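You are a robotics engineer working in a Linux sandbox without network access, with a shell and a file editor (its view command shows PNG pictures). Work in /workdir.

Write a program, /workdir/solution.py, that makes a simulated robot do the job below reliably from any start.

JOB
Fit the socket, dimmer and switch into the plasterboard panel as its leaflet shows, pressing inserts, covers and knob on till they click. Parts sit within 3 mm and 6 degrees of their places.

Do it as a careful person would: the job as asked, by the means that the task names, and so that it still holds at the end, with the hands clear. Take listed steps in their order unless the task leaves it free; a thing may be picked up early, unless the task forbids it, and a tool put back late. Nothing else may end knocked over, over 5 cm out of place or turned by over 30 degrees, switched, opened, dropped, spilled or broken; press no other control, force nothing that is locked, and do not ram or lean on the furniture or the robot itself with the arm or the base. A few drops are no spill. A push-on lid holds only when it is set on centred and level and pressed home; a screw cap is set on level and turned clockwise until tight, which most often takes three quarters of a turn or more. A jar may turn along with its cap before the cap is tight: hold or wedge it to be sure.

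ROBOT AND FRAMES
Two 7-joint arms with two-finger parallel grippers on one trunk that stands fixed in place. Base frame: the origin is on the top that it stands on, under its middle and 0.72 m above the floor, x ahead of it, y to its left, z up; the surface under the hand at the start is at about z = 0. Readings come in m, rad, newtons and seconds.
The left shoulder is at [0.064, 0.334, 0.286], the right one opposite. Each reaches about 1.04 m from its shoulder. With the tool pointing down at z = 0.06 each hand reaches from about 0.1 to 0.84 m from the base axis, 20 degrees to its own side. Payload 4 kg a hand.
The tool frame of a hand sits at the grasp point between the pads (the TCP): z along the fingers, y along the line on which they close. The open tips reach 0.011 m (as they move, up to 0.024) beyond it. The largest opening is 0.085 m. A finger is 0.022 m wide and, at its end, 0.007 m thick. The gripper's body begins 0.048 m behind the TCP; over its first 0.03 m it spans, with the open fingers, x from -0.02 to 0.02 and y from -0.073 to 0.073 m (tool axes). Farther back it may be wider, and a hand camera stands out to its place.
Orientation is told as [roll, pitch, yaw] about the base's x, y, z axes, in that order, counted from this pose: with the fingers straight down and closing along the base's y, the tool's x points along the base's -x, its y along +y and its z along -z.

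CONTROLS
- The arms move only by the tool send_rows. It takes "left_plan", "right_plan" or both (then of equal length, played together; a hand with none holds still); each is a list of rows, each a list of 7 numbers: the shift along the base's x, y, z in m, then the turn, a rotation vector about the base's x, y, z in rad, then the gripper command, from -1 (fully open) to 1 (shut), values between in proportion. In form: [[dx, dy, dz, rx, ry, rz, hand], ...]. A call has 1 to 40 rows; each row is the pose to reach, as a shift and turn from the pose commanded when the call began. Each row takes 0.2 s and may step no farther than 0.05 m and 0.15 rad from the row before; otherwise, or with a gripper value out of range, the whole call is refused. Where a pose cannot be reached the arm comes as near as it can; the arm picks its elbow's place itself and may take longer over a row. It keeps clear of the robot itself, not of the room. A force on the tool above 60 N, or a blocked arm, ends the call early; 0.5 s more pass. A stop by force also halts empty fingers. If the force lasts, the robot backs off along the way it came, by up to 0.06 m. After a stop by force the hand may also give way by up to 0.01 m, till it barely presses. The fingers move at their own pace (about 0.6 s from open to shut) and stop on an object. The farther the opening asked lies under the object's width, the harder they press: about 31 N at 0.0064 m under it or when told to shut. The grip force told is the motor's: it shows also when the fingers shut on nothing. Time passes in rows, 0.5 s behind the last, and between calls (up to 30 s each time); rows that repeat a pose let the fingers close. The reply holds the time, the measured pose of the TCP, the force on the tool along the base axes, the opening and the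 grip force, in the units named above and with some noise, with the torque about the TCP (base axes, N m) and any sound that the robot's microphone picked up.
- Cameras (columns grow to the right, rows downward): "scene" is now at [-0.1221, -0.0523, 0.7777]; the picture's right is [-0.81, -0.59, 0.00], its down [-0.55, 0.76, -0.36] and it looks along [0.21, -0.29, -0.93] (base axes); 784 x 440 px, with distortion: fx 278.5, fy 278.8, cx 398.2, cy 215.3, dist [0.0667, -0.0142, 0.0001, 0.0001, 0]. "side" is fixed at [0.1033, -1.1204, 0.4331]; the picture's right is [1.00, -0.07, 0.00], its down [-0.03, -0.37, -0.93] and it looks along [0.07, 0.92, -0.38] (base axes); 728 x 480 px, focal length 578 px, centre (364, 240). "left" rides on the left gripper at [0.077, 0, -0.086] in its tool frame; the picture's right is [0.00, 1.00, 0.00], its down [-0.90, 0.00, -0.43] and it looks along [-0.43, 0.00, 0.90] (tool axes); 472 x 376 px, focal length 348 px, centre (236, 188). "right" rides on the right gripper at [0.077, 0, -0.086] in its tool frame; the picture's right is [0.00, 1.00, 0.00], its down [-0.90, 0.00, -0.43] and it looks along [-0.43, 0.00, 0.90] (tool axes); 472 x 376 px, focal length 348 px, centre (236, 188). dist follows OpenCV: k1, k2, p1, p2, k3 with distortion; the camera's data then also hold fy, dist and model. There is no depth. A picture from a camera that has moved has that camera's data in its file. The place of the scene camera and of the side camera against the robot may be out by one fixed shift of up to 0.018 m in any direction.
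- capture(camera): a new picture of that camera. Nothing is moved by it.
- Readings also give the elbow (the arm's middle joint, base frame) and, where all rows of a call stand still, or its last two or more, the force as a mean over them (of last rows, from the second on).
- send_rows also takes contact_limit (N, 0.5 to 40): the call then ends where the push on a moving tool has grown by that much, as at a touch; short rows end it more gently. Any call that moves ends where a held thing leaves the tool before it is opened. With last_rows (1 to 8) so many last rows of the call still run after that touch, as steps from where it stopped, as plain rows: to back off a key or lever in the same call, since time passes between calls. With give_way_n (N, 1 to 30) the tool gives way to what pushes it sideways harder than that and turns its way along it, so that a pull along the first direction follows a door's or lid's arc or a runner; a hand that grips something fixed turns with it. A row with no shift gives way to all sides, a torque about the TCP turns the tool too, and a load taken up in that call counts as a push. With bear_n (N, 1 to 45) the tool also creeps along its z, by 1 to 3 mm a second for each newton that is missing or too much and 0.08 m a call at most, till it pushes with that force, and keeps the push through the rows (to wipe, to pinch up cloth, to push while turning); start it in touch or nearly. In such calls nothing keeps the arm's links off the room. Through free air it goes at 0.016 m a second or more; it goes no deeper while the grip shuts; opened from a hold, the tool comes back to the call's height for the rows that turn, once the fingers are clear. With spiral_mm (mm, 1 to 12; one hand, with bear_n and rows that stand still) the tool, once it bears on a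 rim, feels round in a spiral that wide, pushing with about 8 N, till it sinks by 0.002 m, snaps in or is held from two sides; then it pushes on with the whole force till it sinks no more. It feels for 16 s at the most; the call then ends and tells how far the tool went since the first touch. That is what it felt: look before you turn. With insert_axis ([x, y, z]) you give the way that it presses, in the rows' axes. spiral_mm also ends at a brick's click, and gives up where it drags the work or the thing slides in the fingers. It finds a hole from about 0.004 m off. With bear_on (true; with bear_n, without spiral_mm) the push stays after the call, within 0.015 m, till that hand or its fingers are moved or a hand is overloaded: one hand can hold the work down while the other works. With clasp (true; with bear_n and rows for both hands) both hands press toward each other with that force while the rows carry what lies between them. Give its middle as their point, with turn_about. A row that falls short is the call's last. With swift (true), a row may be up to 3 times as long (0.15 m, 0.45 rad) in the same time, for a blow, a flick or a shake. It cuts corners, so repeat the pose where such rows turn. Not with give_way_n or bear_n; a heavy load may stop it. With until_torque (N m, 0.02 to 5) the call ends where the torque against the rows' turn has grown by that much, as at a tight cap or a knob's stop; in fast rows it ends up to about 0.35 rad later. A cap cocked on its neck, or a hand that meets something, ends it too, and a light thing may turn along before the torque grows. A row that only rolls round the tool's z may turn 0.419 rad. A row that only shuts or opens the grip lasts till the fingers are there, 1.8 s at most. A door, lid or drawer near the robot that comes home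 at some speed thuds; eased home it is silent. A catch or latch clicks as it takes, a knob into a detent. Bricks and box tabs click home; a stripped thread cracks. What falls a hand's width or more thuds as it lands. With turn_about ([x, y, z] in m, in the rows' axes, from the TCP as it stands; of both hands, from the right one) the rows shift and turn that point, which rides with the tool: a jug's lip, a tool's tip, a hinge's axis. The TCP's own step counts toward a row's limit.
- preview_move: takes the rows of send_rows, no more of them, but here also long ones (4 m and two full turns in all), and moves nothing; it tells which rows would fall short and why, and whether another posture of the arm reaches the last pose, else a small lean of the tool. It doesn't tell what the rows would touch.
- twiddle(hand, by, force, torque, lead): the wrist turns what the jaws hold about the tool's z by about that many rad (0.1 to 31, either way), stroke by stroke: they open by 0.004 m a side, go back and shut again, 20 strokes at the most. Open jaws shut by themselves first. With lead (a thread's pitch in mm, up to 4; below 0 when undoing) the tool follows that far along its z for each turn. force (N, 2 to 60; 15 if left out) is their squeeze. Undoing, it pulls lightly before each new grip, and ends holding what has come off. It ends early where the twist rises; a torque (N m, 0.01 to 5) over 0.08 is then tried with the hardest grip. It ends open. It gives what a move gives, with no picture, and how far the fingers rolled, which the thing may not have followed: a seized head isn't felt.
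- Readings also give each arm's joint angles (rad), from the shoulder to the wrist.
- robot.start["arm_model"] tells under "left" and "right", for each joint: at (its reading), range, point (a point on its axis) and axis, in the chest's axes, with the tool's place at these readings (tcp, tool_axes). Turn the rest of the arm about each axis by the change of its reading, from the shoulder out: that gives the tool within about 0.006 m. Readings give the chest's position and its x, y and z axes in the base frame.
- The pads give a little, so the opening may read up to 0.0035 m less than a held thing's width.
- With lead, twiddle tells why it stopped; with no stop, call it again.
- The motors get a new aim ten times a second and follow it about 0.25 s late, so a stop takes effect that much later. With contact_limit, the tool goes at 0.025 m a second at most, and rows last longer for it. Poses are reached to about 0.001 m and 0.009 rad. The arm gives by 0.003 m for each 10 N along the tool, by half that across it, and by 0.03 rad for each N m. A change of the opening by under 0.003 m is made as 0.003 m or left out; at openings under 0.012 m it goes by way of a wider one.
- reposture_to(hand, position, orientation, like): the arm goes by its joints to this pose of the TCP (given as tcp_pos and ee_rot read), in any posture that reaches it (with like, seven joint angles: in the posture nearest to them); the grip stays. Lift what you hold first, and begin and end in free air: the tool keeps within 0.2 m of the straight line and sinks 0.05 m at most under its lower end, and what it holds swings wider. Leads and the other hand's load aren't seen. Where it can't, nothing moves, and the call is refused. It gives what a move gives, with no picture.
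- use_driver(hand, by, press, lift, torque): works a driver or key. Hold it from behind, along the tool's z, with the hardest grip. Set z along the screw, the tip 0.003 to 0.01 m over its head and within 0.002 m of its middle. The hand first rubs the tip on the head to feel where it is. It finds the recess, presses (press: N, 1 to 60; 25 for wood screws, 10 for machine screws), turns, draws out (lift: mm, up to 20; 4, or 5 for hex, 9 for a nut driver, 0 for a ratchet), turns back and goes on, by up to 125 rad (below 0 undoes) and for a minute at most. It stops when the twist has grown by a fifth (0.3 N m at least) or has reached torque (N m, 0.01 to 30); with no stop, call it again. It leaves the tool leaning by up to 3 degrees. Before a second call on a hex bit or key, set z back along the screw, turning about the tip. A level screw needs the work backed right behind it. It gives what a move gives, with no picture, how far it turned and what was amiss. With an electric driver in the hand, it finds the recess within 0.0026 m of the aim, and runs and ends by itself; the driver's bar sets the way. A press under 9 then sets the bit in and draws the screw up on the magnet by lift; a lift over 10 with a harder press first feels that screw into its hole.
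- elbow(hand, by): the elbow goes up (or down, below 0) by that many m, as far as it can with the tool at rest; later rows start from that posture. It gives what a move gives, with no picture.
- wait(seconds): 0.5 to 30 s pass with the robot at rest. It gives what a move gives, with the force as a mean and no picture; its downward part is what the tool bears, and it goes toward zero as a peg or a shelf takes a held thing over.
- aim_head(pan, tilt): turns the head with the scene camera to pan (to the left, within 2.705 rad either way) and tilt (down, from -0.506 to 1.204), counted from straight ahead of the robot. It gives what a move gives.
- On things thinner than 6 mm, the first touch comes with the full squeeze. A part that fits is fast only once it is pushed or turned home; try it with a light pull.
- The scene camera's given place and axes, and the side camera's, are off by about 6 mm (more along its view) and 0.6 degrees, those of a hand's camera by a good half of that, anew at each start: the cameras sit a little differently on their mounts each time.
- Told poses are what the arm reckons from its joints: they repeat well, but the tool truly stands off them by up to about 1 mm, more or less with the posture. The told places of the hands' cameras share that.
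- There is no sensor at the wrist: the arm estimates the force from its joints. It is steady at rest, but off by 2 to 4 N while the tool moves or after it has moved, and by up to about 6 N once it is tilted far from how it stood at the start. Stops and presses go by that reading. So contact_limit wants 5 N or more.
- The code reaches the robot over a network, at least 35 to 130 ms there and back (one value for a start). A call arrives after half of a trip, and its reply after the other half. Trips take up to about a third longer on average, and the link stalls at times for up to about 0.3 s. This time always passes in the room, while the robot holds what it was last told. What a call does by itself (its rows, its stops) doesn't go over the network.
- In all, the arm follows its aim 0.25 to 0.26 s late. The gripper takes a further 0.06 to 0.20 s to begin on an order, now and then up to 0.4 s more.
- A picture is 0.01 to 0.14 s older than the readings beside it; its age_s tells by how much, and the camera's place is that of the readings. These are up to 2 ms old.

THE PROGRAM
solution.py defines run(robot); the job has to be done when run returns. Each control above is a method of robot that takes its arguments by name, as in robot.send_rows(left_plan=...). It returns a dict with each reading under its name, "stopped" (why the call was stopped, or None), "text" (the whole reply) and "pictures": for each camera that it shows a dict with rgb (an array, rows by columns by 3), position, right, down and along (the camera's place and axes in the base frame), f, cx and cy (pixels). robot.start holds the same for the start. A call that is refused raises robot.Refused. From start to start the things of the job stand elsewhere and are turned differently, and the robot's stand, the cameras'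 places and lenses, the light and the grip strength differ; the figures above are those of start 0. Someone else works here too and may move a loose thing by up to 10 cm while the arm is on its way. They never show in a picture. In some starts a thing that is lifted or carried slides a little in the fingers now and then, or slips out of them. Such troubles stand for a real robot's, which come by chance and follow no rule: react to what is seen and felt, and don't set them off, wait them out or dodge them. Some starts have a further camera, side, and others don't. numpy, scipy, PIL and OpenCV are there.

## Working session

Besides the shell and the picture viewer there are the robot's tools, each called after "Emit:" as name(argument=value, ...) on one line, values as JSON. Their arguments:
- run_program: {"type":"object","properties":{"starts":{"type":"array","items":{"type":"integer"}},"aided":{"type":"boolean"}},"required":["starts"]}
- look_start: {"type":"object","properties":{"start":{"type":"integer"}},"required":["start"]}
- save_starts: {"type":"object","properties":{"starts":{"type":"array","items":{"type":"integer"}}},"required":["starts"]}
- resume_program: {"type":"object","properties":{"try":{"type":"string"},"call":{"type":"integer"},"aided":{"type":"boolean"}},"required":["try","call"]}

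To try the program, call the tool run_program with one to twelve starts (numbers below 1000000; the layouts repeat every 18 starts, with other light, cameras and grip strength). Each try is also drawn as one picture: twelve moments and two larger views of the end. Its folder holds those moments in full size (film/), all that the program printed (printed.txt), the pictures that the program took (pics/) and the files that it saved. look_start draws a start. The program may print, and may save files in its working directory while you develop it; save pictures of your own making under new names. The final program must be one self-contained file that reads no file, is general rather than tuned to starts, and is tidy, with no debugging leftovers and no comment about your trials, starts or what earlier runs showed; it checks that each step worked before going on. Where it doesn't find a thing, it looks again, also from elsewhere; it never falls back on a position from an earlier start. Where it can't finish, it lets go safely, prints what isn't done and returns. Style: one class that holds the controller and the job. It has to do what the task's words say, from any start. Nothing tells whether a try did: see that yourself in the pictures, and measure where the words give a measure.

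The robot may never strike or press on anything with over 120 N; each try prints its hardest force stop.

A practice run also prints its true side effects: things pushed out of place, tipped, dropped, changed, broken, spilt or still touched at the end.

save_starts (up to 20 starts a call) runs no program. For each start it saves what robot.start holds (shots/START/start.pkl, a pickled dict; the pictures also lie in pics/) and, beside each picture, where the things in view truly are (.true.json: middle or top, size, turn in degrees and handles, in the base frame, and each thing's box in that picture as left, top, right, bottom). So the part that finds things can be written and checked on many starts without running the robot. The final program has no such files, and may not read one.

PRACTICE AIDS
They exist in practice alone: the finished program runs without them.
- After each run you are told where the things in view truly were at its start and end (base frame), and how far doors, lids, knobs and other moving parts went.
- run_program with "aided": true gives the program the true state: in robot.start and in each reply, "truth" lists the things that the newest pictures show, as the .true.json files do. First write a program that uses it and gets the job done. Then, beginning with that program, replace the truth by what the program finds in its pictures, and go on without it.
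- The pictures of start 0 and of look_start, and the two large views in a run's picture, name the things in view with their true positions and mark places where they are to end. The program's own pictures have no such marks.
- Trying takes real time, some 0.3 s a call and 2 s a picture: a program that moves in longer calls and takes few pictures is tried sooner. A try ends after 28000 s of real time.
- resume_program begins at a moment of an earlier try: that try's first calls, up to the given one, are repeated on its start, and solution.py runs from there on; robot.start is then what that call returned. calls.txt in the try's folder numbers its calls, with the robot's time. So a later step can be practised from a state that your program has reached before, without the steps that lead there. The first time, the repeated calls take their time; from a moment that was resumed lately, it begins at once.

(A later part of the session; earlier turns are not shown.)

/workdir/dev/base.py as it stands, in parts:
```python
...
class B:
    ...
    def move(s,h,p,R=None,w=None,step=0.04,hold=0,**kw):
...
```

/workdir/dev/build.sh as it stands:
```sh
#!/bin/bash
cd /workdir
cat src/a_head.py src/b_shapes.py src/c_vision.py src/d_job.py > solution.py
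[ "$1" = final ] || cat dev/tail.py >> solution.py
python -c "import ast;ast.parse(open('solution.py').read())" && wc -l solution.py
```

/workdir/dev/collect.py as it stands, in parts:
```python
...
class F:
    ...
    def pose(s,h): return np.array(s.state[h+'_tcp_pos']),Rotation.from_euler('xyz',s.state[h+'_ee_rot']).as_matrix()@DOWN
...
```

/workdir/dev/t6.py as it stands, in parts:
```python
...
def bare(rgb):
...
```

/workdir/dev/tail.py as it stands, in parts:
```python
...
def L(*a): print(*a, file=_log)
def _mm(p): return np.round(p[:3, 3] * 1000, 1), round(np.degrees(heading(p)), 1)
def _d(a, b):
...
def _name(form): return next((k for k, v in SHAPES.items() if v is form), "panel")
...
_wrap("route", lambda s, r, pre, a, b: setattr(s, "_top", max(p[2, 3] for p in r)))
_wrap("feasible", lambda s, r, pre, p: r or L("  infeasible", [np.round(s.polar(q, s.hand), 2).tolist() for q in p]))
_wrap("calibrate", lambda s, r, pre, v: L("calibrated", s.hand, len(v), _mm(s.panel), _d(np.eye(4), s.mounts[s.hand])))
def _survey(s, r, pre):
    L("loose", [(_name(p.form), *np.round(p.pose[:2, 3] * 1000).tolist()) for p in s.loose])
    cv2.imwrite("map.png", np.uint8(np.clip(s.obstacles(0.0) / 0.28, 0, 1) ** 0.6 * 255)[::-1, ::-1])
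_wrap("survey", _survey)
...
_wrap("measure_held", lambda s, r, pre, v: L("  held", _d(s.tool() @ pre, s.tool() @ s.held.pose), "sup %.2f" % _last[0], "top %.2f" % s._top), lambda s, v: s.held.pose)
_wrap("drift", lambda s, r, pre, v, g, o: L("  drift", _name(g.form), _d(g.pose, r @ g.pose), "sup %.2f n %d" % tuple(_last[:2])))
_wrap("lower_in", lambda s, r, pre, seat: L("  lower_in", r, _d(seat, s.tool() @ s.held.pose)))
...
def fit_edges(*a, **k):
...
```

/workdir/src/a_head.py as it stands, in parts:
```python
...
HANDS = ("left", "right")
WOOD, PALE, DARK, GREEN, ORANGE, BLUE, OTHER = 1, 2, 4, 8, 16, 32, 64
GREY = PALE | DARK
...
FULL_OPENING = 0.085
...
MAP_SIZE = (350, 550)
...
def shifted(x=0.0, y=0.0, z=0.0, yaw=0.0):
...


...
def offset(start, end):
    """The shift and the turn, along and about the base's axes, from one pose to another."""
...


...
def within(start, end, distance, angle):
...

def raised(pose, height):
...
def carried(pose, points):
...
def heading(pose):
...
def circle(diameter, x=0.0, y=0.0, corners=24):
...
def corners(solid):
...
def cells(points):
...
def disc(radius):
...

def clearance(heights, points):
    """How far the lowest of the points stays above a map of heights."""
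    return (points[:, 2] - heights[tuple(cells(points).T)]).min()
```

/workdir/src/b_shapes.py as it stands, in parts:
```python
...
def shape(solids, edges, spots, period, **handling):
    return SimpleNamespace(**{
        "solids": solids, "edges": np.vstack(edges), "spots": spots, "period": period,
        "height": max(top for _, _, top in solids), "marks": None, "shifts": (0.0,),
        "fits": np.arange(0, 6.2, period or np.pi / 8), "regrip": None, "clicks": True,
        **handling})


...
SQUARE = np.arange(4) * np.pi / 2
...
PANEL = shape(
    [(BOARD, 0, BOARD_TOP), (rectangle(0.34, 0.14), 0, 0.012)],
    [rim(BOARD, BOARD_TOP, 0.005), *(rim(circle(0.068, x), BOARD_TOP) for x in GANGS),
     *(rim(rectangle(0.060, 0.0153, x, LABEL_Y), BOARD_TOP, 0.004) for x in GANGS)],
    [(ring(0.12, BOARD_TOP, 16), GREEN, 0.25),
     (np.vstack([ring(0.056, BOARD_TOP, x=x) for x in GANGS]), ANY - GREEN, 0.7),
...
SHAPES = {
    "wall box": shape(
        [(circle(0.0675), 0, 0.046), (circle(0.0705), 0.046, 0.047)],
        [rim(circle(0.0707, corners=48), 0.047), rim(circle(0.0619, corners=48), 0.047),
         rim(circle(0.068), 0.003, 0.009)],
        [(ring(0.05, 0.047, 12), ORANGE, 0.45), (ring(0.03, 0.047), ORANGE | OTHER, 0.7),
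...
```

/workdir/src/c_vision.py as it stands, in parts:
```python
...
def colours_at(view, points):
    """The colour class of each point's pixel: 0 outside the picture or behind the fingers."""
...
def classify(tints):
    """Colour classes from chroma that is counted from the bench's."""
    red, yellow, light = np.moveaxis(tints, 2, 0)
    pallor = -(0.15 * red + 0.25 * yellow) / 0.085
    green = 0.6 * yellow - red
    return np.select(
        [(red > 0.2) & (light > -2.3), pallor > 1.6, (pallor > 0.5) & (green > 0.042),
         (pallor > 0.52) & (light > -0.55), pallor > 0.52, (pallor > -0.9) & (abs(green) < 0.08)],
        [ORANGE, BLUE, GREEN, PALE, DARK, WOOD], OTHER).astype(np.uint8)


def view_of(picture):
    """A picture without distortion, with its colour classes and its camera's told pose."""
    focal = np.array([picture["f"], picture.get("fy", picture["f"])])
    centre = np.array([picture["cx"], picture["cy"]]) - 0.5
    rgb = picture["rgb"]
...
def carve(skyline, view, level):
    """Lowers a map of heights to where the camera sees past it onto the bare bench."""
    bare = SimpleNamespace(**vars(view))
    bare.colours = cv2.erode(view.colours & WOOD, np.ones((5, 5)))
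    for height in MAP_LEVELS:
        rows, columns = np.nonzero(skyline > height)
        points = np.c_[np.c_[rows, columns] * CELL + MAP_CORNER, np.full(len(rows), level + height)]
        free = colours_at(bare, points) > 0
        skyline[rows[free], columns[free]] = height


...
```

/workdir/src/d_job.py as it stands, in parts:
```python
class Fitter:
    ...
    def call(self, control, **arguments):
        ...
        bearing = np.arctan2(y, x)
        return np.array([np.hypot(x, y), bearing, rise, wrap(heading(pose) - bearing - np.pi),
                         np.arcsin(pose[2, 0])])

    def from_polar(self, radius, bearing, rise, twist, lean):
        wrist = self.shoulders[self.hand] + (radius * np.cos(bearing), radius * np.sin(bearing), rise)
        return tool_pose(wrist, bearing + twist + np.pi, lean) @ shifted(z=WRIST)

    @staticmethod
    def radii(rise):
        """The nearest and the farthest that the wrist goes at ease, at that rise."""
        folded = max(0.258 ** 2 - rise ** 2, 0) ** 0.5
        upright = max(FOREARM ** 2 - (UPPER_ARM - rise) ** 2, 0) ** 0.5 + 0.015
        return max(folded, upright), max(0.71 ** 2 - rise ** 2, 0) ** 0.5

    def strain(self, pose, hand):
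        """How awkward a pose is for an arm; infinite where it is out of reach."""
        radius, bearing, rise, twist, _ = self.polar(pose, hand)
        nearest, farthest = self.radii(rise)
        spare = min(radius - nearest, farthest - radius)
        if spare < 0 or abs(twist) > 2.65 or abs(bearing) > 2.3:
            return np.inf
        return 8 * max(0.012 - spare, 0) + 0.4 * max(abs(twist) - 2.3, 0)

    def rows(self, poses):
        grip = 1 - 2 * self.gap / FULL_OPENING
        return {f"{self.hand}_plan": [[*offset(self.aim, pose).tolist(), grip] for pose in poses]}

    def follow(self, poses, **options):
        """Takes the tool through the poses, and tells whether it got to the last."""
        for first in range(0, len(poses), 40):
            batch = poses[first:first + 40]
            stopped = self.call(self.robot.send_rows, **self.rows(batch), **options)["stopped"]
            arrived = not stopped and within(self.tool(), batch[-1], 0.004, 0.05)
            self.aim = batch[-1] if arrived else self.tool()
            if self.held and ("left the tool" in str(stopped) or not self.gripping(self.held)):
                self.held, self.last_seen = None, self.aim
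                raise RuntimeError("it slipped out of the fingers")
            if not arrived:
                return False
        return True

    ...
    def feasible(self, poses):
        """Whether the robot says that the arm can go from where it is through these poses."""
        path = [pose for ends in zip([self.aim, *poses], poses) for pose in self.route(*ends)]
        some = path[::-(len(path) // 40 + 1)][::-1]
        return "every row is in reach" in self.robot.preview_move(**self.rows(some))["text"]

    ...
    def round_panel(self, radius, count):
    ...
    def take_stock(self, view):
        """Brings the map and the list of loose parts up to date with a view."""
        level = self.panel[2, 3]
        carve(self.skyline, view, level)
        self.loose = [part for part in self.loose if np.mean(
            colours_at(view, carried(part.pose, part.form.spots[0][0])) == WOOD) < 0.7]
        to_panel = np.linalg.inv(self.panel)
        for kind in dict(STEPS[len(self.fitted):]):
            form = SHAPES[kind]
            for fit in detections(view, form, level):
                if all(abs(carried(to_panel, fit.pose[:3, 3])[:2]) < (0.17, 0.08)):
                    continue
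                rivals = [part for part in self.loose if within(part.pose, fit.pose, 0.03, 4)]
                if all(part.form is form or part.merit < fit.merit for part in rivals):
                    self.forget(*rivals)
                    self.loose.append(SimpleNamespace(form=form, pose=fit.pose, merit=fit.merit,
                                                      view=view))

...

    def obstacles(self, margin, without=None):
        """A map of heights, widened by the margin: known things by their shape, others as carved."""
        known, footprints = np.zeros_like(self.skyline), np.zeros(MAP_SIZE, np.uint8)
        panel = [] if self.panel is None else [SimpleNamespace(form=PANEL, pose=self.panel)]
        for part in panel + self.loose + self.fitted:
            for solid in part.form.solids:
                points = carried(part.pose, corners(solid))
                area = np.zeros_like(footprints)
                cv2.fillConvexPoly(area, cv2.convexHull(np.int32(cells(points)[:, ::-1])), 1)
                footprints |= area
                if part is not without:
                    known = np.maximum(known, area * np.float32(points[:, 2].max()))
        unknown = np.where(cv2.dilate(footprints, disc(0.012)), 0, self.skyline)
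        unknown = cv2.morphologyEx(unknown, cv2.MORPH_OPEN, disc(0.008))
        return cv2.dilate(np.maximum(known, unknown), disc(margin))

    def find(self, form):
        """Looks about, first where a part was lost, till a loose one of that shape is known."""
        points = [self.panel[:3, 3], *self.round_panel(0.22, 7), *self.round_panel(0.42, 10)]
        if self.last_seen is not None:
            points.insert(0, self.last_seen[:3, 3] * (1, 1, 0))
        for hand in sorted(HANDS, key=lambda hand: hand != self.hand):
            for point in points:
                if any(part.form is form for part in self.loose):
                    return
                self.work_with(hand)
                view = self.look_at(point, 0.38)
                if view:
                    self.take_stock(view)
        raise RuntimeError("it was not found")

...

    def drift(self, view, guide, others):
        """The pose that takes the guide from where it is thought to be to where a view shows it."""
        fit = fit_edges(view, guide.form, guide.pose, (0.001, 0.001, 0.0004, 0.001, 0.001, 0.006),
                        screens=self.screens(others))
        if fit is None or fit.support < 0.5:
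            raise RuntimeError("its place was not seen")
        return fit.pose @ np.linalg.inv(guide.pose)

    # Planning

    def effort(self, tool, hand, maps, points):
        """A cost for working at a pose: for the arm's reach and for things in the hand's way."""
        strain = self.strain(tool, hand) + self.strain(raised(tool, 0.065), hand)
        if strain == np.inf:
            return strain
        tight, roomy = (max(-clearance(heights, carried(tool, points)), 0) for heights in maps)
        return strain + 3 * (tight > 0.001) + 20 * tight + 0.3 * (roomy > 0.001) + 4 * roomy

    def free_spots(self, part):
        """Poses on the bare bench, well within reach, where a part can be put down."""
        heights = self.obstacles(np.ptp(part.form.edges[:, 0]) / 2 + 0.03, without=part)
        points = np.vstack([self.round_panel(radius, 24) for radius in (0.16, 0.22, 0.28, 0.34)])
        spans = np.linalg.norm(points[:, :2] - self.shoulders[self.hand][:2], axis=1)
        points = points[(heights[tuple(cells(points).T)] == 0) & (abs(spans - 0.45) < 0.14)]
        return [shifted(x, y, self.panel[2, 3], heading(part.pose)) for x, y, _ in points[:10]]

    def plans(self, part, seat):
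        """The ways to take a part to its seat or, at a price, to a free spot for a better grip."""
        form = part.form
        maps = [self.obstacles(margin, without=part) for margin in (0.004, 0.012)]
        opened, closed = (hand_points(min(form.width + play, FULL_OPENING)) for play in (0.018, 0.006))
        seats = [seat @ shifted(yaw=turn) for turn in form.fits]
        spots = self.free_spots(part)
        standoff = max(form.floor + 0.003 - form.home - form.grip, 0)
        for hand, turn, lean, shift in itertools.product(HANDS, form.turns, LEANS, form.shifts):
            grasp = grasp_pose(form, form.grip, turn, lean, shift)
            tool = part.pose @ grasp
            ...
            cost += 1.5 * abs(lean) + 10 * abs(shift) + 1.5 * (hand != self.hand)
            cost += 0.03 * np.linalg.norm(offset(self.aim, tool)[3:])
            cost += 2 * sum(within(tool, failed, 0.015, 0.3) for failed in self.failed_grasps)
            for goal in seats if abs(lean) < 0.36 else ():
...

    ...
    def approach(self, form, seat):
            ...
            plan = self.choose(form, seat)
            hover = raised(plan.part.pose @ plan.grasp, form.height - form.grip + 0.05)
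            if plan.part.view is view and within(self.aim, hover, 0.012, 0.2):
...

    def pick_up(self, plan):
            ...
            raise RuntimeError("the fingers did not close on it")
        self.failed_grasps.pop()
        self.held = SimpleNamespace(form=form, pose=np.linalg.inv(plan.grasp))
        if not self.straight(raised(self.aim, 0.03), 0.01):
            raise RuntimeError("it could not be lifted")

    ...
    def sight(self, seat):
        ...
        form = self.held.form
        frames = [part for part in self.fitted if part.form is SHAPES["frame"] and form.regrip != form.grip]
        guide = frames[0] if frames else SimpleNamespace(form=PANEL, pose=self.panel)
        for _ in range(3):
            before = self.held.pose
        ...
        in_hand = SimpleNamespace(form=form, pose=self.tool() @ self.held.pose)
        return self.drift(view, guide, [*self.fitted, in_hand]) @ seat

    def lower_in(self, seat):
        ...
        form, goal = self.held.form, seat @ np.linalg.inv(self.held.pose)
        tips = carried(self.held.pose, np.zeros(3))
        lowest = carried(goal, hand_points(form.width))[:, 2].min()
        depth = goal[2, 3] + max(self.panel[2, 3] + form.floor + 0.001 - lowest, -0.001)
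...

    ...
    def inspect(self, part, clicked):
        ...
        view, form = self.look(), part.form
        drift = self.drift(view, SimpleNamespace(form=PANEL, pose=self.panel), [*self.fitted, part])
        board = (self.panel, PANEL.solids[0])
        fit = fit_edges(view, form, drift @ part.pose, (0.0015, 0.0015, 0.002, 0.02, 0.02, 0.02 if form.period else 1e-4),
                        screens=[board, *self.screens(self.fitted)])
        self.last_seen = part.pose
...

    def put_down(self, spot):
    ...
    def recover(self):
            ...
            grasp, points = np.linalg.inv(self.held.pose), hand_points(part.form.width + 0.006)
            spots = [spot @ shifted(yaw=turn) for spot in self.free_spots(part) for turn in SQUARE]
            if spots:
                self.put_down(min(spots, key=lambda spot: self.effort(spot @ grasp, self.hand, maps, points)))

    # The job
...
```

View /tmp/m.png

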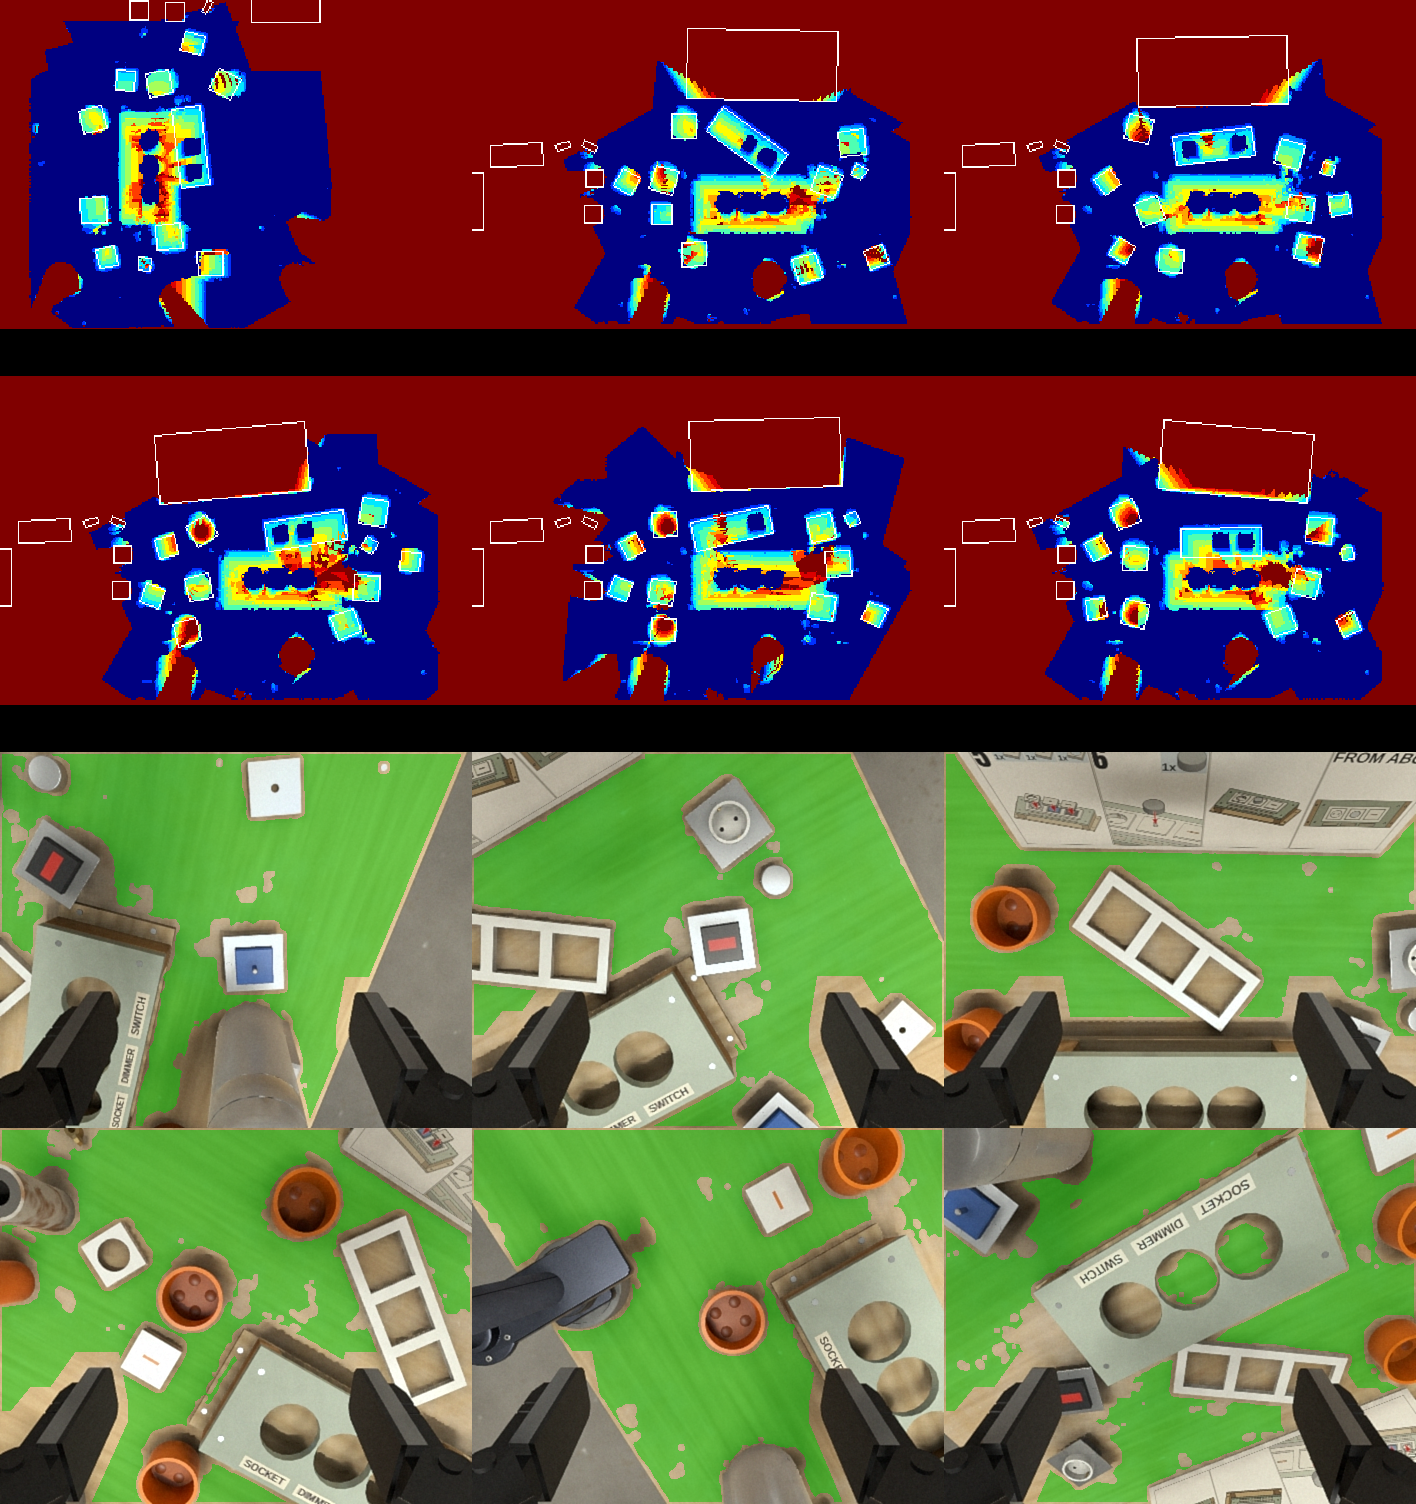

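```bash
cd /workdir && python - <<'E'
import re
def sub(path, a, b, n=1):
    s=open(path).read(); assert a in s, a; open(path,'w').write(s.replace(a,b,n))
sub('src/a_head.py','WOOD, PALE, DARK, GREEN, ORANGE, BLUE, OTHER = 1, 2, 4, 8, 16, 32, 64','WOOD, PALE, DARK, GREEN, ORANGE, BLUE, OTHER, BARE = 1, 2, 4, 8, 16, 32, 64, 128')
sub('src/c_vision.py','''    """Colour classes from chroma that is counted from the bench's."""''','''    """Colour classes from chroma that is counted from the bench's.

    Wood is also BARE where it is surely the bench: well lit, smooth and part of a wide patch.
    """''')
sub('src/c_vision.py','''    return np.select(
        [(red''','''    classes = np.select(
        [(red''')
sub('src/c_vision.py','''        [ORANGE, BLUE, GREEN, PALE, DARK, WOOD], OTHER).astype(np.uint8)
''','''        [ORANGE, BLUE, GREEN, PALE, DARK, WOOD], OTHER)
    rough = cv2.morphologyEx(cv2.GaussianBlur(light, (0, 0), 1), cv2.MORPH_GRADIENT, np.ones((5, 5)))
    plain = (-0.6 < pallor) & (pallor < 0.25) & (abs(green) < 0.05) & (light > -0.55) & (rough < 0.16)
    plain = cv2.erode(cv2.medianBlur(plain.astype(np.uint8), 5), np.ones((3, 3)))
    _, patches, stats, _ = cv2.connectedComponentsWithStats(plain)
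    return (classes + BARE * (plain & (stats[patches, cv2.CC_STAT_AREA] > 1500))).astype(np.uint8)
''')
sub('src/c_vision.py','''    bare = SimpleNamespace(**vars(view))
    bare.colours = cv2.erode(view.colours & WOOD, np.ones((5, 5)))
''','')
sub('src/c_vision.py','colours_at(bare, points) > 0','colours_at(view, points) & BARE > 0')
D='src/d_job.py'
sub(D,'part.form.spots[0][0])) == WOOD) < 0.7]','part.form.spots[0][0])) & WOOD) < 0.7]')
s=open(D).read()
a=s.index('    def drift('); b=s.index('    # Planning')
s=s[:a]+'''    def drift(self, view, guides, seat, part):
        """The small move from where the guides are thought to be to where a view shows them.

        The part is one that stands in front of them.  With too little in sight, there is no move.
        """
        edges = np.vstack([np.c_[carried(guide.pose, guide.form.edges[:, :3]),
                                 guide.form.edges[:, 3:] @ guide.pose[:3, :3].T] for guide in guides])
        fit = fit_edges(view, SimpleNamespace(edges=edges, solids=()), np.eye(4),
                        (0.0007, 0.0007, 0.0002, 0.001, 0.001, 0.004), seat,
                        self.screens([*self.assembly(), part]))
        return fit.pose if fit and fit.support > 0.6 and len(fit.points) > 60 else np.eye(4)

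'''+s[b:]
s=s.replace('''    @staticmethod
    def screens(parts):''','''    def assembly(self):
        """The panel, once it is found, and the parts fitted to it."""
        return [] if self.panel is None else [SimpleNamespace(form=PANEL, pose=self.panel), *self.fitted]

    @staticmethod
    def screens(parts):''')
s=s.replace('''        panel = [] if self.panel is None else [SimpleNamespace(form=PANEL, pose=self.panel)]
        for part in panel + self.loose + self.fitted:''','''        for part in self.assembly() + self.loose:''')
s=s.replace('''        frames = [part for part in self.fitted if part.form is SHAPES["frame"] and form.regrip != form.grip]
        guide = frames[0] if frames else SimpleNamespace(form=PANEL, pose=self.panel)
''','''        frames = [part for part in self.fitted if part.form is SHAPES["frame"] and form.regrip != form.grip]
''')
s=s.replace('self.drift(view, guide, [*self.fitted, in_hand]) @ seat','self.drift(view, frames or self.assembly(), seat, in_hand) @ seat')
s=s.replace('''        drift = self.drift(view, SimpleNamespace(form=PANEL, pose=self.panel), [*self.fitted, part])
        board = (self.panel, PANEL.solids[0])
''','''        drift = self.drift(view, self.assembly(), part.pose, part)
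''').replace('screens=[board, *self.screens(self.fitted)])','screens=self.screens(self.assembly()))')
a=s.index('    def free_spots('); b=s.index('    def plans(')
s=s[:a]+'''    def free_spots(self, part, turns=(0,)):
        """Poses on the bare bench, well within reach, where a part can be put down."""
        heights = self.obstacles(0.028, without=part)
        outline = part.form.edges[:, :3] * (1, 1, 0)
        spots = [shifted(x, y, self.panel[2, 3], heading(part.pose) + turn)
                 for radius in (0.16, 0.22, 0.28, 0.34) for x, y, _ in self.round_panel(radius, 24)
                 if 0.3 < np.linalg.norm(self.shoulders[self.hand][:2] - (x, y)) < 0.6 for turn in turns]
        return [spot for spot in spots if clearance(heights, carried(spot, outline)) > -0.01]

'''+s[b:]
s=s.replace('spots = self.free_spots(part)\n','spots = self.free_spots(part)[:10]\n')
s=s.replace('''            spots = [spot @ shifted(yaw=turn) for spot in self.free_spots(part) for turn in SQUARE]
            if spots:
                self.put_down(min(spots, key=lambda spot: self.effort(spot @ grasp, self.hand, maps, points)))
''','''            spots = [self.held.origin, *self.free_spots(part, SQUARE)]
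            self.put_down(min(spots, key=lambda spot: self.effort(spot @ grasp, self.hand, maps, points)))
''')
s=s.replace('pose=np.linalg.inv(plan.grasp))','pose=np.linalg.inv(plan.grasp), origin=part.pose)')
s=s.replace('return 8 * max(0.012 - spare, 0) + 0.4 * max(abs(twist) - 2.3, 0)','return 8 * max(0.012 - spare, 0) + 0.01 * twist ** 2 + 0.3 * max(abs(twist) - 2.2, 0)')
s=s.replace('''        tips = carried(self.held.pose, np.zeros(3))
''','')
s=s.replace('''        return "every row is in reach" in self.robot.preview_move(**self.rows(some))["text"]''','''        return "every row is in reach" in self.call(self.robot.preview_move, **self.rows(some))["text"]''')
open(D,'w').write(s)
T='dev/tail.py'
sub(T,'def _mm(p): return np.round(p[:3, 3] * 1000, 1), round(np.degrees(heading(p)), 1)','def _mm(p): return f"{p[:3, 3] * 1000} {np.degrees(heading(p)):.1f}"')
sub(T,'for q in p]))','for q in p], s.readings["text"][:260].replace("\\n", " ")))')
sub(T,'''lambda s, r, pre, v, g, o: L("  drift", _name(g.form), _d(g.pose, r @ g.pose),''','''lambda s, r, pre, v, g, seat, o: L("  drift", len(g), _d(seat, r @ seat),''')
sub(T,'cv2.imwrite("map.png"','cv2.imwrite(f"map_{s.hand}.png"')
E
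dev/build.sh
```

```text
1157 solution.py
```

Emit:
run_program(starts=[0])

```text
start 0: the program ran to its end; ended at 395 s after 256 calls; force stops 0; side effects: none; picture: runs/017_start0/film.png
truly, at the start (base frame, m): wall box middle [0.18, -0.077, 0.024], turned -109.0 degrees; wall box middle [0.313, -0.076, 0.024], turned -74.0 degrees; wall box middle [0.496, -0.101, 0.024], turned -74.0 degrees; triple frame middle [0.42, -0.278, 0.006], turned -90.0 degrees; socket insert middle [0.442, -0.521, 0.02], turned -82.0 degrees; dimmer insert middle [0.194, -0.488, 0.028], turned -86.0 degrees; switch insert middle [0.336, -0.509, 0.02], turned -104.0 degrees; socket cover middle [0.272, 0.079, 0.007], turned -79.0 degrees; dimmer cover middle [0.109, -0.565, 0.007], turned -94.0 degrees; switch rocker middle [0.382, 0.022, 0.007], turned -106.0 degrees; dimmer knob middle [0.321, -0.637, 0.008], turned -76.0 degrees; worn stator middle [0.34, 0.155, 0.05], turned -90.0 degrees; panel leaflet middle [0.662, -0.22, 0.133], turned -91.0 degrees; wing nut middle [0.43, 0.17, 0.012], turned -120.0 degrees; new stator middle [0.24, 0.16, 0.05], turned -90.0 degrees
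truly, at the end (base frame, m): wall box middle [0.26, -0.21, 0.034], turned -93.0 degrees; wall box middle [0.26, -0.281, 0.034], turned -95.0 degrees; wall box middle [0.496, -0.101, 0.024], turned -74.0 degrees; triple frame middle [0.42, -0.278, 0.006], turned -90.0 degrees; socket insert middle [0.442, -0.521, 0.02], turned -82.0 degrees; dimmer insert middle [0.194, -0.488, 0.028], turned -86.0 degrees; switch insert middle [0.336, -0.509, 0.02], turned -104.0 degrees; socket cover middle [0.272, 0.079, 0.007], turned -79.0 degrees; dimmer cover middle [0.109, -0.565, 0.007], turned -94.0 degrees; switch rocker middle [0.382, 0.022, 0.007], turned -106.0 degrees; dimmer knob middle [0.321, -0.637, 0.008], turned -76.0 degrees; scrap tray middle [0.275, 0.545, 0.018], turned -90.0 degrees; outlet flange middle [0.405, 0.375, 0.027], turned -87.0 degrees; pump leaflet middle [0.649, 0.335, 0.133], turned -90.0 degrees; wing nut middle [0.43, 0.245, 0.012], turned -70.0 degrees
wall box: it was not where it had been seen
wall box: it was not where it had been seen
wall box: it was not where it had been seen
wall box: it was not where it had been seen
wall box: it was not where it had been seen
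wall box: it was not where it had been seen
Not fitted: wall box, socket insert, dimmer insert, switch insert, frame, socket cover, dimmer cover, switch rocker, knob
```

```bash
cd /workdir && cut -c1-330 runs/017_start0/log.txt | grep -v "^loose" | sed -n '1,64p' | grep -v measure;  python -c "
import cv2
m=cv2.imread('runs/017_start0/map_right.png'); cv2.imwrite('/tmp/m.png',cv2.resize(m[50:290,150:500],None,fx=2,fy=2,interpolation=0))"
```

```text
  travel #1 [340.6 522.  326.1] -145.6 [0.34, 0.6, 0.35, 0.0, 0.0] j [ 0.3  0.1  1.   1.7 -0.1  1.3  0.1]
  travel #2 [ 340.6 -522.   326.1] 145.6 [0.34, -0.6, 0.35, 0.0, 0.0] j [-0.5  0.1  0.1  1.7 -0.   1.4  0. ]
  travel #5 [ 471.9 -273.1  334.8] 180.0 [0.33, 0.18, 0.34, -0.18, 0.3] j [-0.1  0.1 -0.3  1.8  0.1  1.  -0.2]
  travel #8 [346.9 -56.6 334.8] 180.0 [0.34, 0.95, 0.34, -0.95, 0.3] j [ 0.4  0.1 -0.6  1.7  0.3  1.2 -1.1]
  travel #11 [101.2 -40.5 334.8] 150.0 [0.34, 1.68, 0.34, -2.21, 0.3] j [ 1.   0.1 -0.8  1.7  0.3  1.5 -2.3]
  travel #14 [ 210.9 -489.6  326.2] -0.0 [0.33, -0.51, 0.32, -2.63, 0.45] j [-0.2  0.1  0.3  1.8  0.2  1.6 -2.6]
  travel #17 [ 401.8 -466.8  334.8] 45.0 [0.41, -0.18, 0.34, -2.18, 0.3] j [-0.1  0.2  0.1  1.5  0.2  1.5 -2.2]
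  infeasible [[0.25, -1.06, 0.2, 2.37, 0.6]] right hand would fall short: row 16, 17, 18, 21 (row 16: joint 6, 7 at its end (1 is at the shoulder); short by 0.004 m and 0.716 rad; another posture of the arm reaches the last pose)
  infeasible [[0.3, -0.86, 0.2, 2.43, 0.6]] right hand would fall short: row 16, 17, 18 (row 16: joint 6, 7 at its end (1 is at the shoulder); short by 0.005 m and 0.89 rad; another posture of the arm reaches the last pose)
  infeasible [[0.31, 0.57, 0.27, 0.47, -0.15]] right hand would fall short: row 16, 17, 18, 19, 20 (row 16: joint 6, 7 at its end (1 is at the shoulder); short by 0.003 m and 1.606 rad; another posture of the arm reaches the last pose)
  travel #23 [ 235.2 -202.8  248.4] 105.0 [0.29, 1.07, 0.24, -2.38, 0.45] j [ 0.6  0.1 -0.5  2.1  0.3  1.3 -2.6]
  travel #26 [ 263.7 -237.1  166.8] -105.0 [0.26, 0.57, 0.19, 0.74, -0.15] j [ 0.3  0.1 -0.3  2.3  0.2  0.9  0.6]
  travel #29 [ 322.7 -312.7  246.4] 150.0 [0.3, -0.02, 0.27, -0.5, -0.15] j [ 0.   0.1  0.   2.  -0.1  1.2 -0.5]
  travel #32 [ 257.5 -260.3  170.4] 75.0 [0.24, 0.5, 0.19, -2.33, 0.15] j [ 0.4  0.1 -0.1  2.3  0.2  0.9 -2.4]
calibrated right 9 [ 259.4 -280.4    0.7] -90.0 [ 1.6  2.8 -8.6] [7. 2. 7.]
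== start ('wall box', 0)
  plan right wall box [180.  -77.2   0.7] 72.0 cost 0.22 turn 90 lean -0.07 final
  travel #35 [181.1 -77.6 115.3] 162.0 [0.28, 1.05, 0.14, -1.36, -0.07] j [ 0.6  0.3 -0.5  2.3  0.2  0.6 -1.6]
  plan right wall box [179.9 -77.    0.5] 72.0 cost 0.18 turn 90 lean -0.07 final
  travel #50 [ 260.6 -209.4  127.6] 180.0 [0.25, 0.5, 0.15, -0.5, -0.07] j [ 0.1  0.2 -0.5  2.4  0.1  0.6 -0.6]
  held [ 0.6  0.1 -0.2] [ 1. -3. -0.] sup 0.97 top 0.23
  drift 1 [0.9 0.2 0. ] [-0.  0. -6.] sup 0.80 n 144
  lower_in True [-0.3 -0.2 11.5] [ 1. -1. -1.]
  drift 1 [-0.3  0.3  0.1] [-0.  0. -0.] sup 0.92 n 200
  inspect [-0.3 -0.3 -0.2] [ 0.  5. -0.] sup 0.99 n 142
== ('wall box', 0) True t=111 #60
== start ('wall box', 1)
  plan right wall box [312.7 -76.7   0.6] 48.0 cost 0.32 turn 180 lean -0.14 final
  travel #62 [314.3 -74.9 115.9] -132.0 [0.4, 0.79, 0.14, 0.04, -0.14] j [ 0.3  0.6 -0.6  1.9  0.4  0.9 -0.3]
  plan right wall box [312.3 -76.7   0.8] 18.0 cost 0.25 turn -158 lean -0.14 final
  travel #76 [ 261.6 -279.5  128.3] -157.5 [0.25, 0.27, 0.15, 0.12, -0.14] j [-0.2  0.2 -0.5  2.4  0.2  0.7 -0.1]
  held [0.1 0.1 0.1] [ 1. -4.  0.] sup 0.98 top 0.35
  drift 2 [ 0.1 -0.7 -0.2] [ 0.  0. -0.] sup 0.83 n 238
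  lower_in True [-0.3  0.2 12.4] [ 0. -7.  0.]
  drift 2 [-0.2 -0.5  0. ] [-0.  1. -2.] sup 0.92 n 335
  inspect [-0.5 -0.7 -0.2] [ 2.  1. -2.] sup 0.99 n 142
== ('wall box', 1) True t=149 #86
== start ('wall box', 2)
  plan right wall box [ 495.7 -101.6    0.7] 18.0 cost 0.94 turn -23 lean -0.14 final
  travel #88 [ 493.3 -101.5  116. ] -4.5 [0.45, 0.54, 0.14, 2.53, -0.14] j [-0.   0.8 -0.9  1.7  0.9  1.   1.8]
  infeasible [[0.46, 0.54, 0.07, 2.47, -0.14], [0.24, -0.16, 0.09, -0.23, -0.14]] right hand would fall short: row 25, 26, 27, 28, 29, 30, 31 (row 25: joint 6, 7 at its end (1 is at the shoulder); short by 0.003 m and 1.518 rad; another posture of the arm reaches the last pose)
  infeasible [[0.44, 0.57, 0.07, 2.44, -0.21], [0.27, -0.18, 0.08, -0.21, -0.21]] right hand would fall short: row 21, 22, 23, 24, 25, 26, 27 (row 21: joint 6, 7 at its end (1 is at the shoulder); short by 0.002 m and 1.484 rad; another posture of the arm reaches the last pose)
  plan right wall box [ 496.4 -101.9    0.5] 15.0 cost 1.61 turn -45 lean -0.21 final
  travel #93 [ 493.4 -100.1  116.4] -30.0 [0.46, 0.61, 0.13, 2.01, -0.21] j [ 0.1  0.7 -0.8  1.7  0.9  1.   1.3]
  plan right wall box [ 496.2 -101.7    0.4] 18.0 cost 0.88 turn -23 lean -0.14 final
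  travel #96 [ 493.9 -101.6  115.7] -4.5 [0.45, 0.53, 0.14, 2.53, -0.14] j [-0.   0.8 -0.9  1.7  0.9  1.   1.8]
  infeasible [[0.45, 0.54, 0.07, 2.53, -0.14], [0.24, -0.16, 0.09, -0.23, -0.14]] right hand would fall short: row 22, 23, 24, 25, 26, 27, 28 (row 22: joint 6, 7 at its end (1 is at the shoulder); short by 0.002 m and 1.501 rad; another posture of the arm reaches the last pose)
  plan right wall box [ 496.2 -101.8    0.4] 18.0 cost 1.25 turn -45 lean -0.21 final
  travel #100 [ 493.1 -100.2  116.2] -27.0 [0.46, 0.6, 0.13, 2.07, -0.21] j [ 0.1  0.7 -0.8  1.7  0.9  1.   1.4]
  plan right wall box [ 496.2 -101.5    0.4] 18.0 cost 0.88 turn -23 lean -0.14 final
  travel #103 [ 493.9 -101.4  115.7] -4.5 [0.45, 0.54, 0.14, 2.53, -0.14] j [-0.   0.8 -0.9  1.7  0.9  1.   1.8]
  infeasible [[0.46, 0.54, 0.07, 2.47, -0.14], [0.24, -0.16, 0.09, -0.23, -0.14]] right hand would fall short: row 25, 26, 27, 28, 29, 30, 31 (row 25: joint 6, 7 at its end (1 is at the shoulder); short by 0.003 m and 1.518 rad; another posture of the arm reaches the last pose)
  infeasible [[0.44, 0.57, 0.07, 2.44, -0.21], [0.27, -0.18, 0.08, -0.21, -0.21]] right hand would fall short: row 21, 22, 23, 24, 25, 26, 27 (row 21: joint 6, 7 at its end (1 is at the shoulder); short by 0.002 m and 1.484 rad; another posture of the arm reaches the last pose)
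  plan right wall box [ 496.2 -101.7    0.5] 15.0 cost 1.61 turn -45 lean -0.21 final
  travel #108 [493.1 -99.9 116.3] -30.0 [0.46, 0.61, 0.13, 2.01, -0.21] j [ 0.1  0.7 -0.8  1.7  0.9  1.   1.3]
  plan right wall box [ 496.1 -101.7    0.5] 18.0 cost 0.88 turn -23 lean -0.14 final
  travel #111 [ 493.8 -101.5  115.7] -4.5 [0.45, 0.54, 0.14, 2.53, -0.14] j [-0.   0.8 -0.9  1.7  0.9  1.   1.8]
  RECOVER #112 pic 27  w 0.0852 [ 493.7 -101.4  115.6] -4.5 sup 0.29 RuntimeError: it was not where it had been seen
  infeasible [[0.45, 0.54, 0.07, 2.53, -0.14], [0.24, -0.16, 0.09, -0.23, -0.14]] right hand would fall short: row 22, 23, 24, 25, 26, 27, 28 (row 22: joint 6, 7 at its end (1 is at the shoulder); short by 0.002 m and 1.501 rad; another posture of the arm reaches the last pose)
  plan right wall box [ 496.2 -101.6    0.4] 18.0 cost 1.25 turn -45 lean -0.21 final
```

View /tmp/m.png

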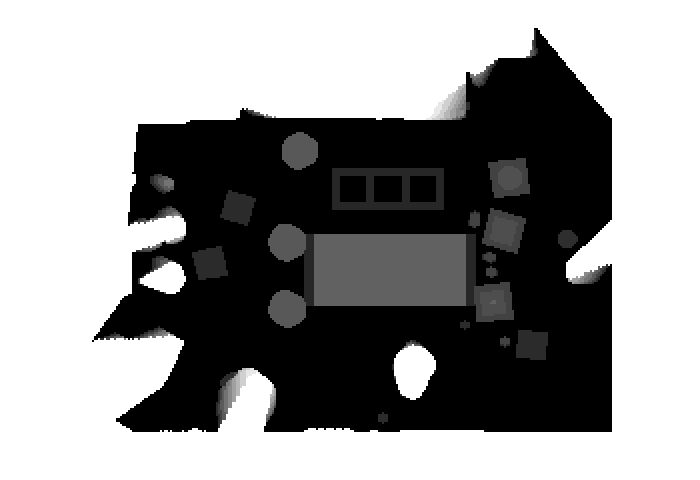

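```bash
cd /workdir && cat > dev/sub.py <<'E'
def sub(path, a, b, n=1):
    s=open(path).read(); assert a in s, a; open(path,'w').write(s.replace(a,b,n))
def between(path, a, b, new):
    s=open(path).read(); i=s.index(a); j=s.index(b,i); open(path,'w').write(s[:i]+new+s[j:])
A,B,C,D,T='src/a_head.py','src/b_shapes.py','src/c_vision.py','src/d_job.py','dev/tail.py'
E
python - <<'E'
exec(open('dev/sub.py').read())
between(D,'    def rows(','    def follow(','''    def rows(self, poses):
        """The poses as a plan for the hand, with turns that run on past half a circle."""
        rows, last = [], np.zeros(3)
        for pose in poses:
            shift, turn = np.split(offset(self.aim, pose), 2)
            other = turn * (1 - 2 * np.pi / max(np.linalg.norm(turn), 1e-6))
            last = min(turn, other, key=lambda way: np.linalg.norm(way - last))
            rows.append([*shift.tolist(), *last.tolist(), 1 - 2 * self.gap / FULL_OPENING])
        return {f"{self.hand}_plan": rows}

''')
between(D,'    def obstacles(','    def find(','''    def obstacles(self, margin, without=None):
        """A map of heights, widened by the margin: known things by their shape, others as carved."""
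        parts = self.assembly() + self.loose
        unknown = np.where(cv2.dilate(relief(parts), disc(0.012)) > 0, 0, self.skyline)
        unknown = cv2.morphologyEx(unknown, cv2.MORPH_OPEN, disc(0.008))
        known = relief([part for part in parts if part is not without])
        return cv2.dilate(np.maximum(known, unknown), disc(margin))

''')
sub(A,'def clearance(','''def relief(parts):
    """The map of the heights of these parts."""
    prisms = [carried(part.pose, corners(solid)) for part in parts for solid in part.form.solids]
    heights = np.zeros(MAP_SIZE, np.float32)
    for prism in sorted(prisms, key=lambda prism: prism[:, 2].max()):
        outline = cv2.convexHull(np.int32(cells(prism)[:, ::-1]))
        cv2.fillConvexPoly(heights, outline, float(prism[:, 2].max()))
    return heights


def clearance(''')
sub(D,'''        self.failed_grasps.pop()
''','''        self.failed_grasps.pop()
        self.skyline[cv2.dilate(relief([part]), disc(0.012)) > 0] = 0
''')
sub(D,'''            cost += 0.03 * np.linalg.norm(offset(self.aim, tool)[3:])
''','''            cost -= 0.3 * within(self.aim, raised(tool, form.hover), 0.012, 0.2)
''')
sub(D,'form.height - form.grip + 0.05)','form.hover)')
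sub(B,'''    return SimpleNamespace(**{
        "solids": solids, "edges": np.vstack(edges), "spots": spots, "period": period,
        "height": max(top for _, _, top in solids), "marks": None, "shifts": (0.0,),''','''    height = max(top for _, _, top in solids)
    return SimpleNamespace(**{
        "solids": solids, "edges": np.vstack(edges), "spots": spots, "period": period,
        "height": height, "hover": height - handling.get("grip", 0) + 0.05,
        "marks": None, "shifts": (0.0,),''')
E
dev/build.sh
```

```text
1169 solution.py
```

Emit:
run_program(starts=[0])

```text
start 0: the program ran to its end; ended at 936 s after 639 calls; force stops 0; side effects: none; picture: runs/018_start0/film.png
truly, at the start (base frame, m): wall box middle [0.18, -0.077, 0.024], turned -109.0 degrees; wall box middle [0.313, -0.076, 0.024], turned -74.0 degrees; wall box middle [0.496, -0.101, 0.024], turned -74.0 degrees; triple frame middle [0.42, -0.278, 0.006], turned -90.0 degrees; socket insert middle [0.442, -0.521, 0.02], turned -82.0 degrees; dimmer insert middle [0.194, -0.488, 0.028], turned -86.0 degrees; switch insert middle [0.336, -0.509, 0.02], turned -104.0 degrees; socket cover middle [0.272, 0.079, 0.007], turned -79.0 degrees; dimmer cover middle [0.109, -0.565, 0.007], turned -94.0 degrees; switch rocker middle [0.382, 0.022, 0.007], turned -106.0 degrees; dimmer knob middle [0.321, -0.637, 0.008], turned -76.0 degrees; worn stator middle [0.34, 0.155, 0.05], turned -90.0 degrees; panel leaflet middle [0.662, -0.22, 0.133], turned -91.0 degrees; wing nut middle [0.43, 0.17, 0.012], turned -120.0 degrees; new stator middle [0.24, 0.16, 0.05], turned -90.0 degrees
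truly, at the end (base frame, m): wall box middle [0.26, -0.209, 0.034], turned -91.0 degrees; wall box middle [0.26, -0.281, 0.034], turned -86.0 degrees; wall box middle [0.26, -0.352, 0.034], turned -178.0 degrees; triple frame middle [0.261, -0.28, 0.062], turned -90.0 degrees; socket insert middle [0.26, -0.209, 0.05], turned -90.0 degrees; dimmer insert middle [0.26, -0.28, 0.057], turned -89.0 degrees; switch insert middle [0.26, -0.351, 0.05], turned -90.0 degrees; socket cover middle [0.26, -0.209, 0.068], turned -89.0 degrees; dimmer cover middle [0.109, -0.565, 0.007], turned -94.0 degrees; switch rocker middle [0.382, 0.022, 0.007], turned -106.0 degrees; dimmer knob middle [0.321, -0.637, 0.008], turned -76.0 degrees; scrap tray middle [0.275, 0.545, 0.018], turned -90.0 degrees; outlet flange middle [0.405, 0.375, 0.027], turned -87.0 degrees; pump leaflet middle [0.649, 0.335, 0.133], turned -90.0 degrees; wing nut middle [0.43, 0.245, 0.012], turned -70.0 degrees
socket cover: the panel was not seen well enough
socket cover: it is not home
socket cover: the fingers did not close on it again
socket cover: it was not found
socket cover: it was not found
socket cover: it was not found
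Not fitted: socket cover, dimmer cover, switch rocker, knob
```

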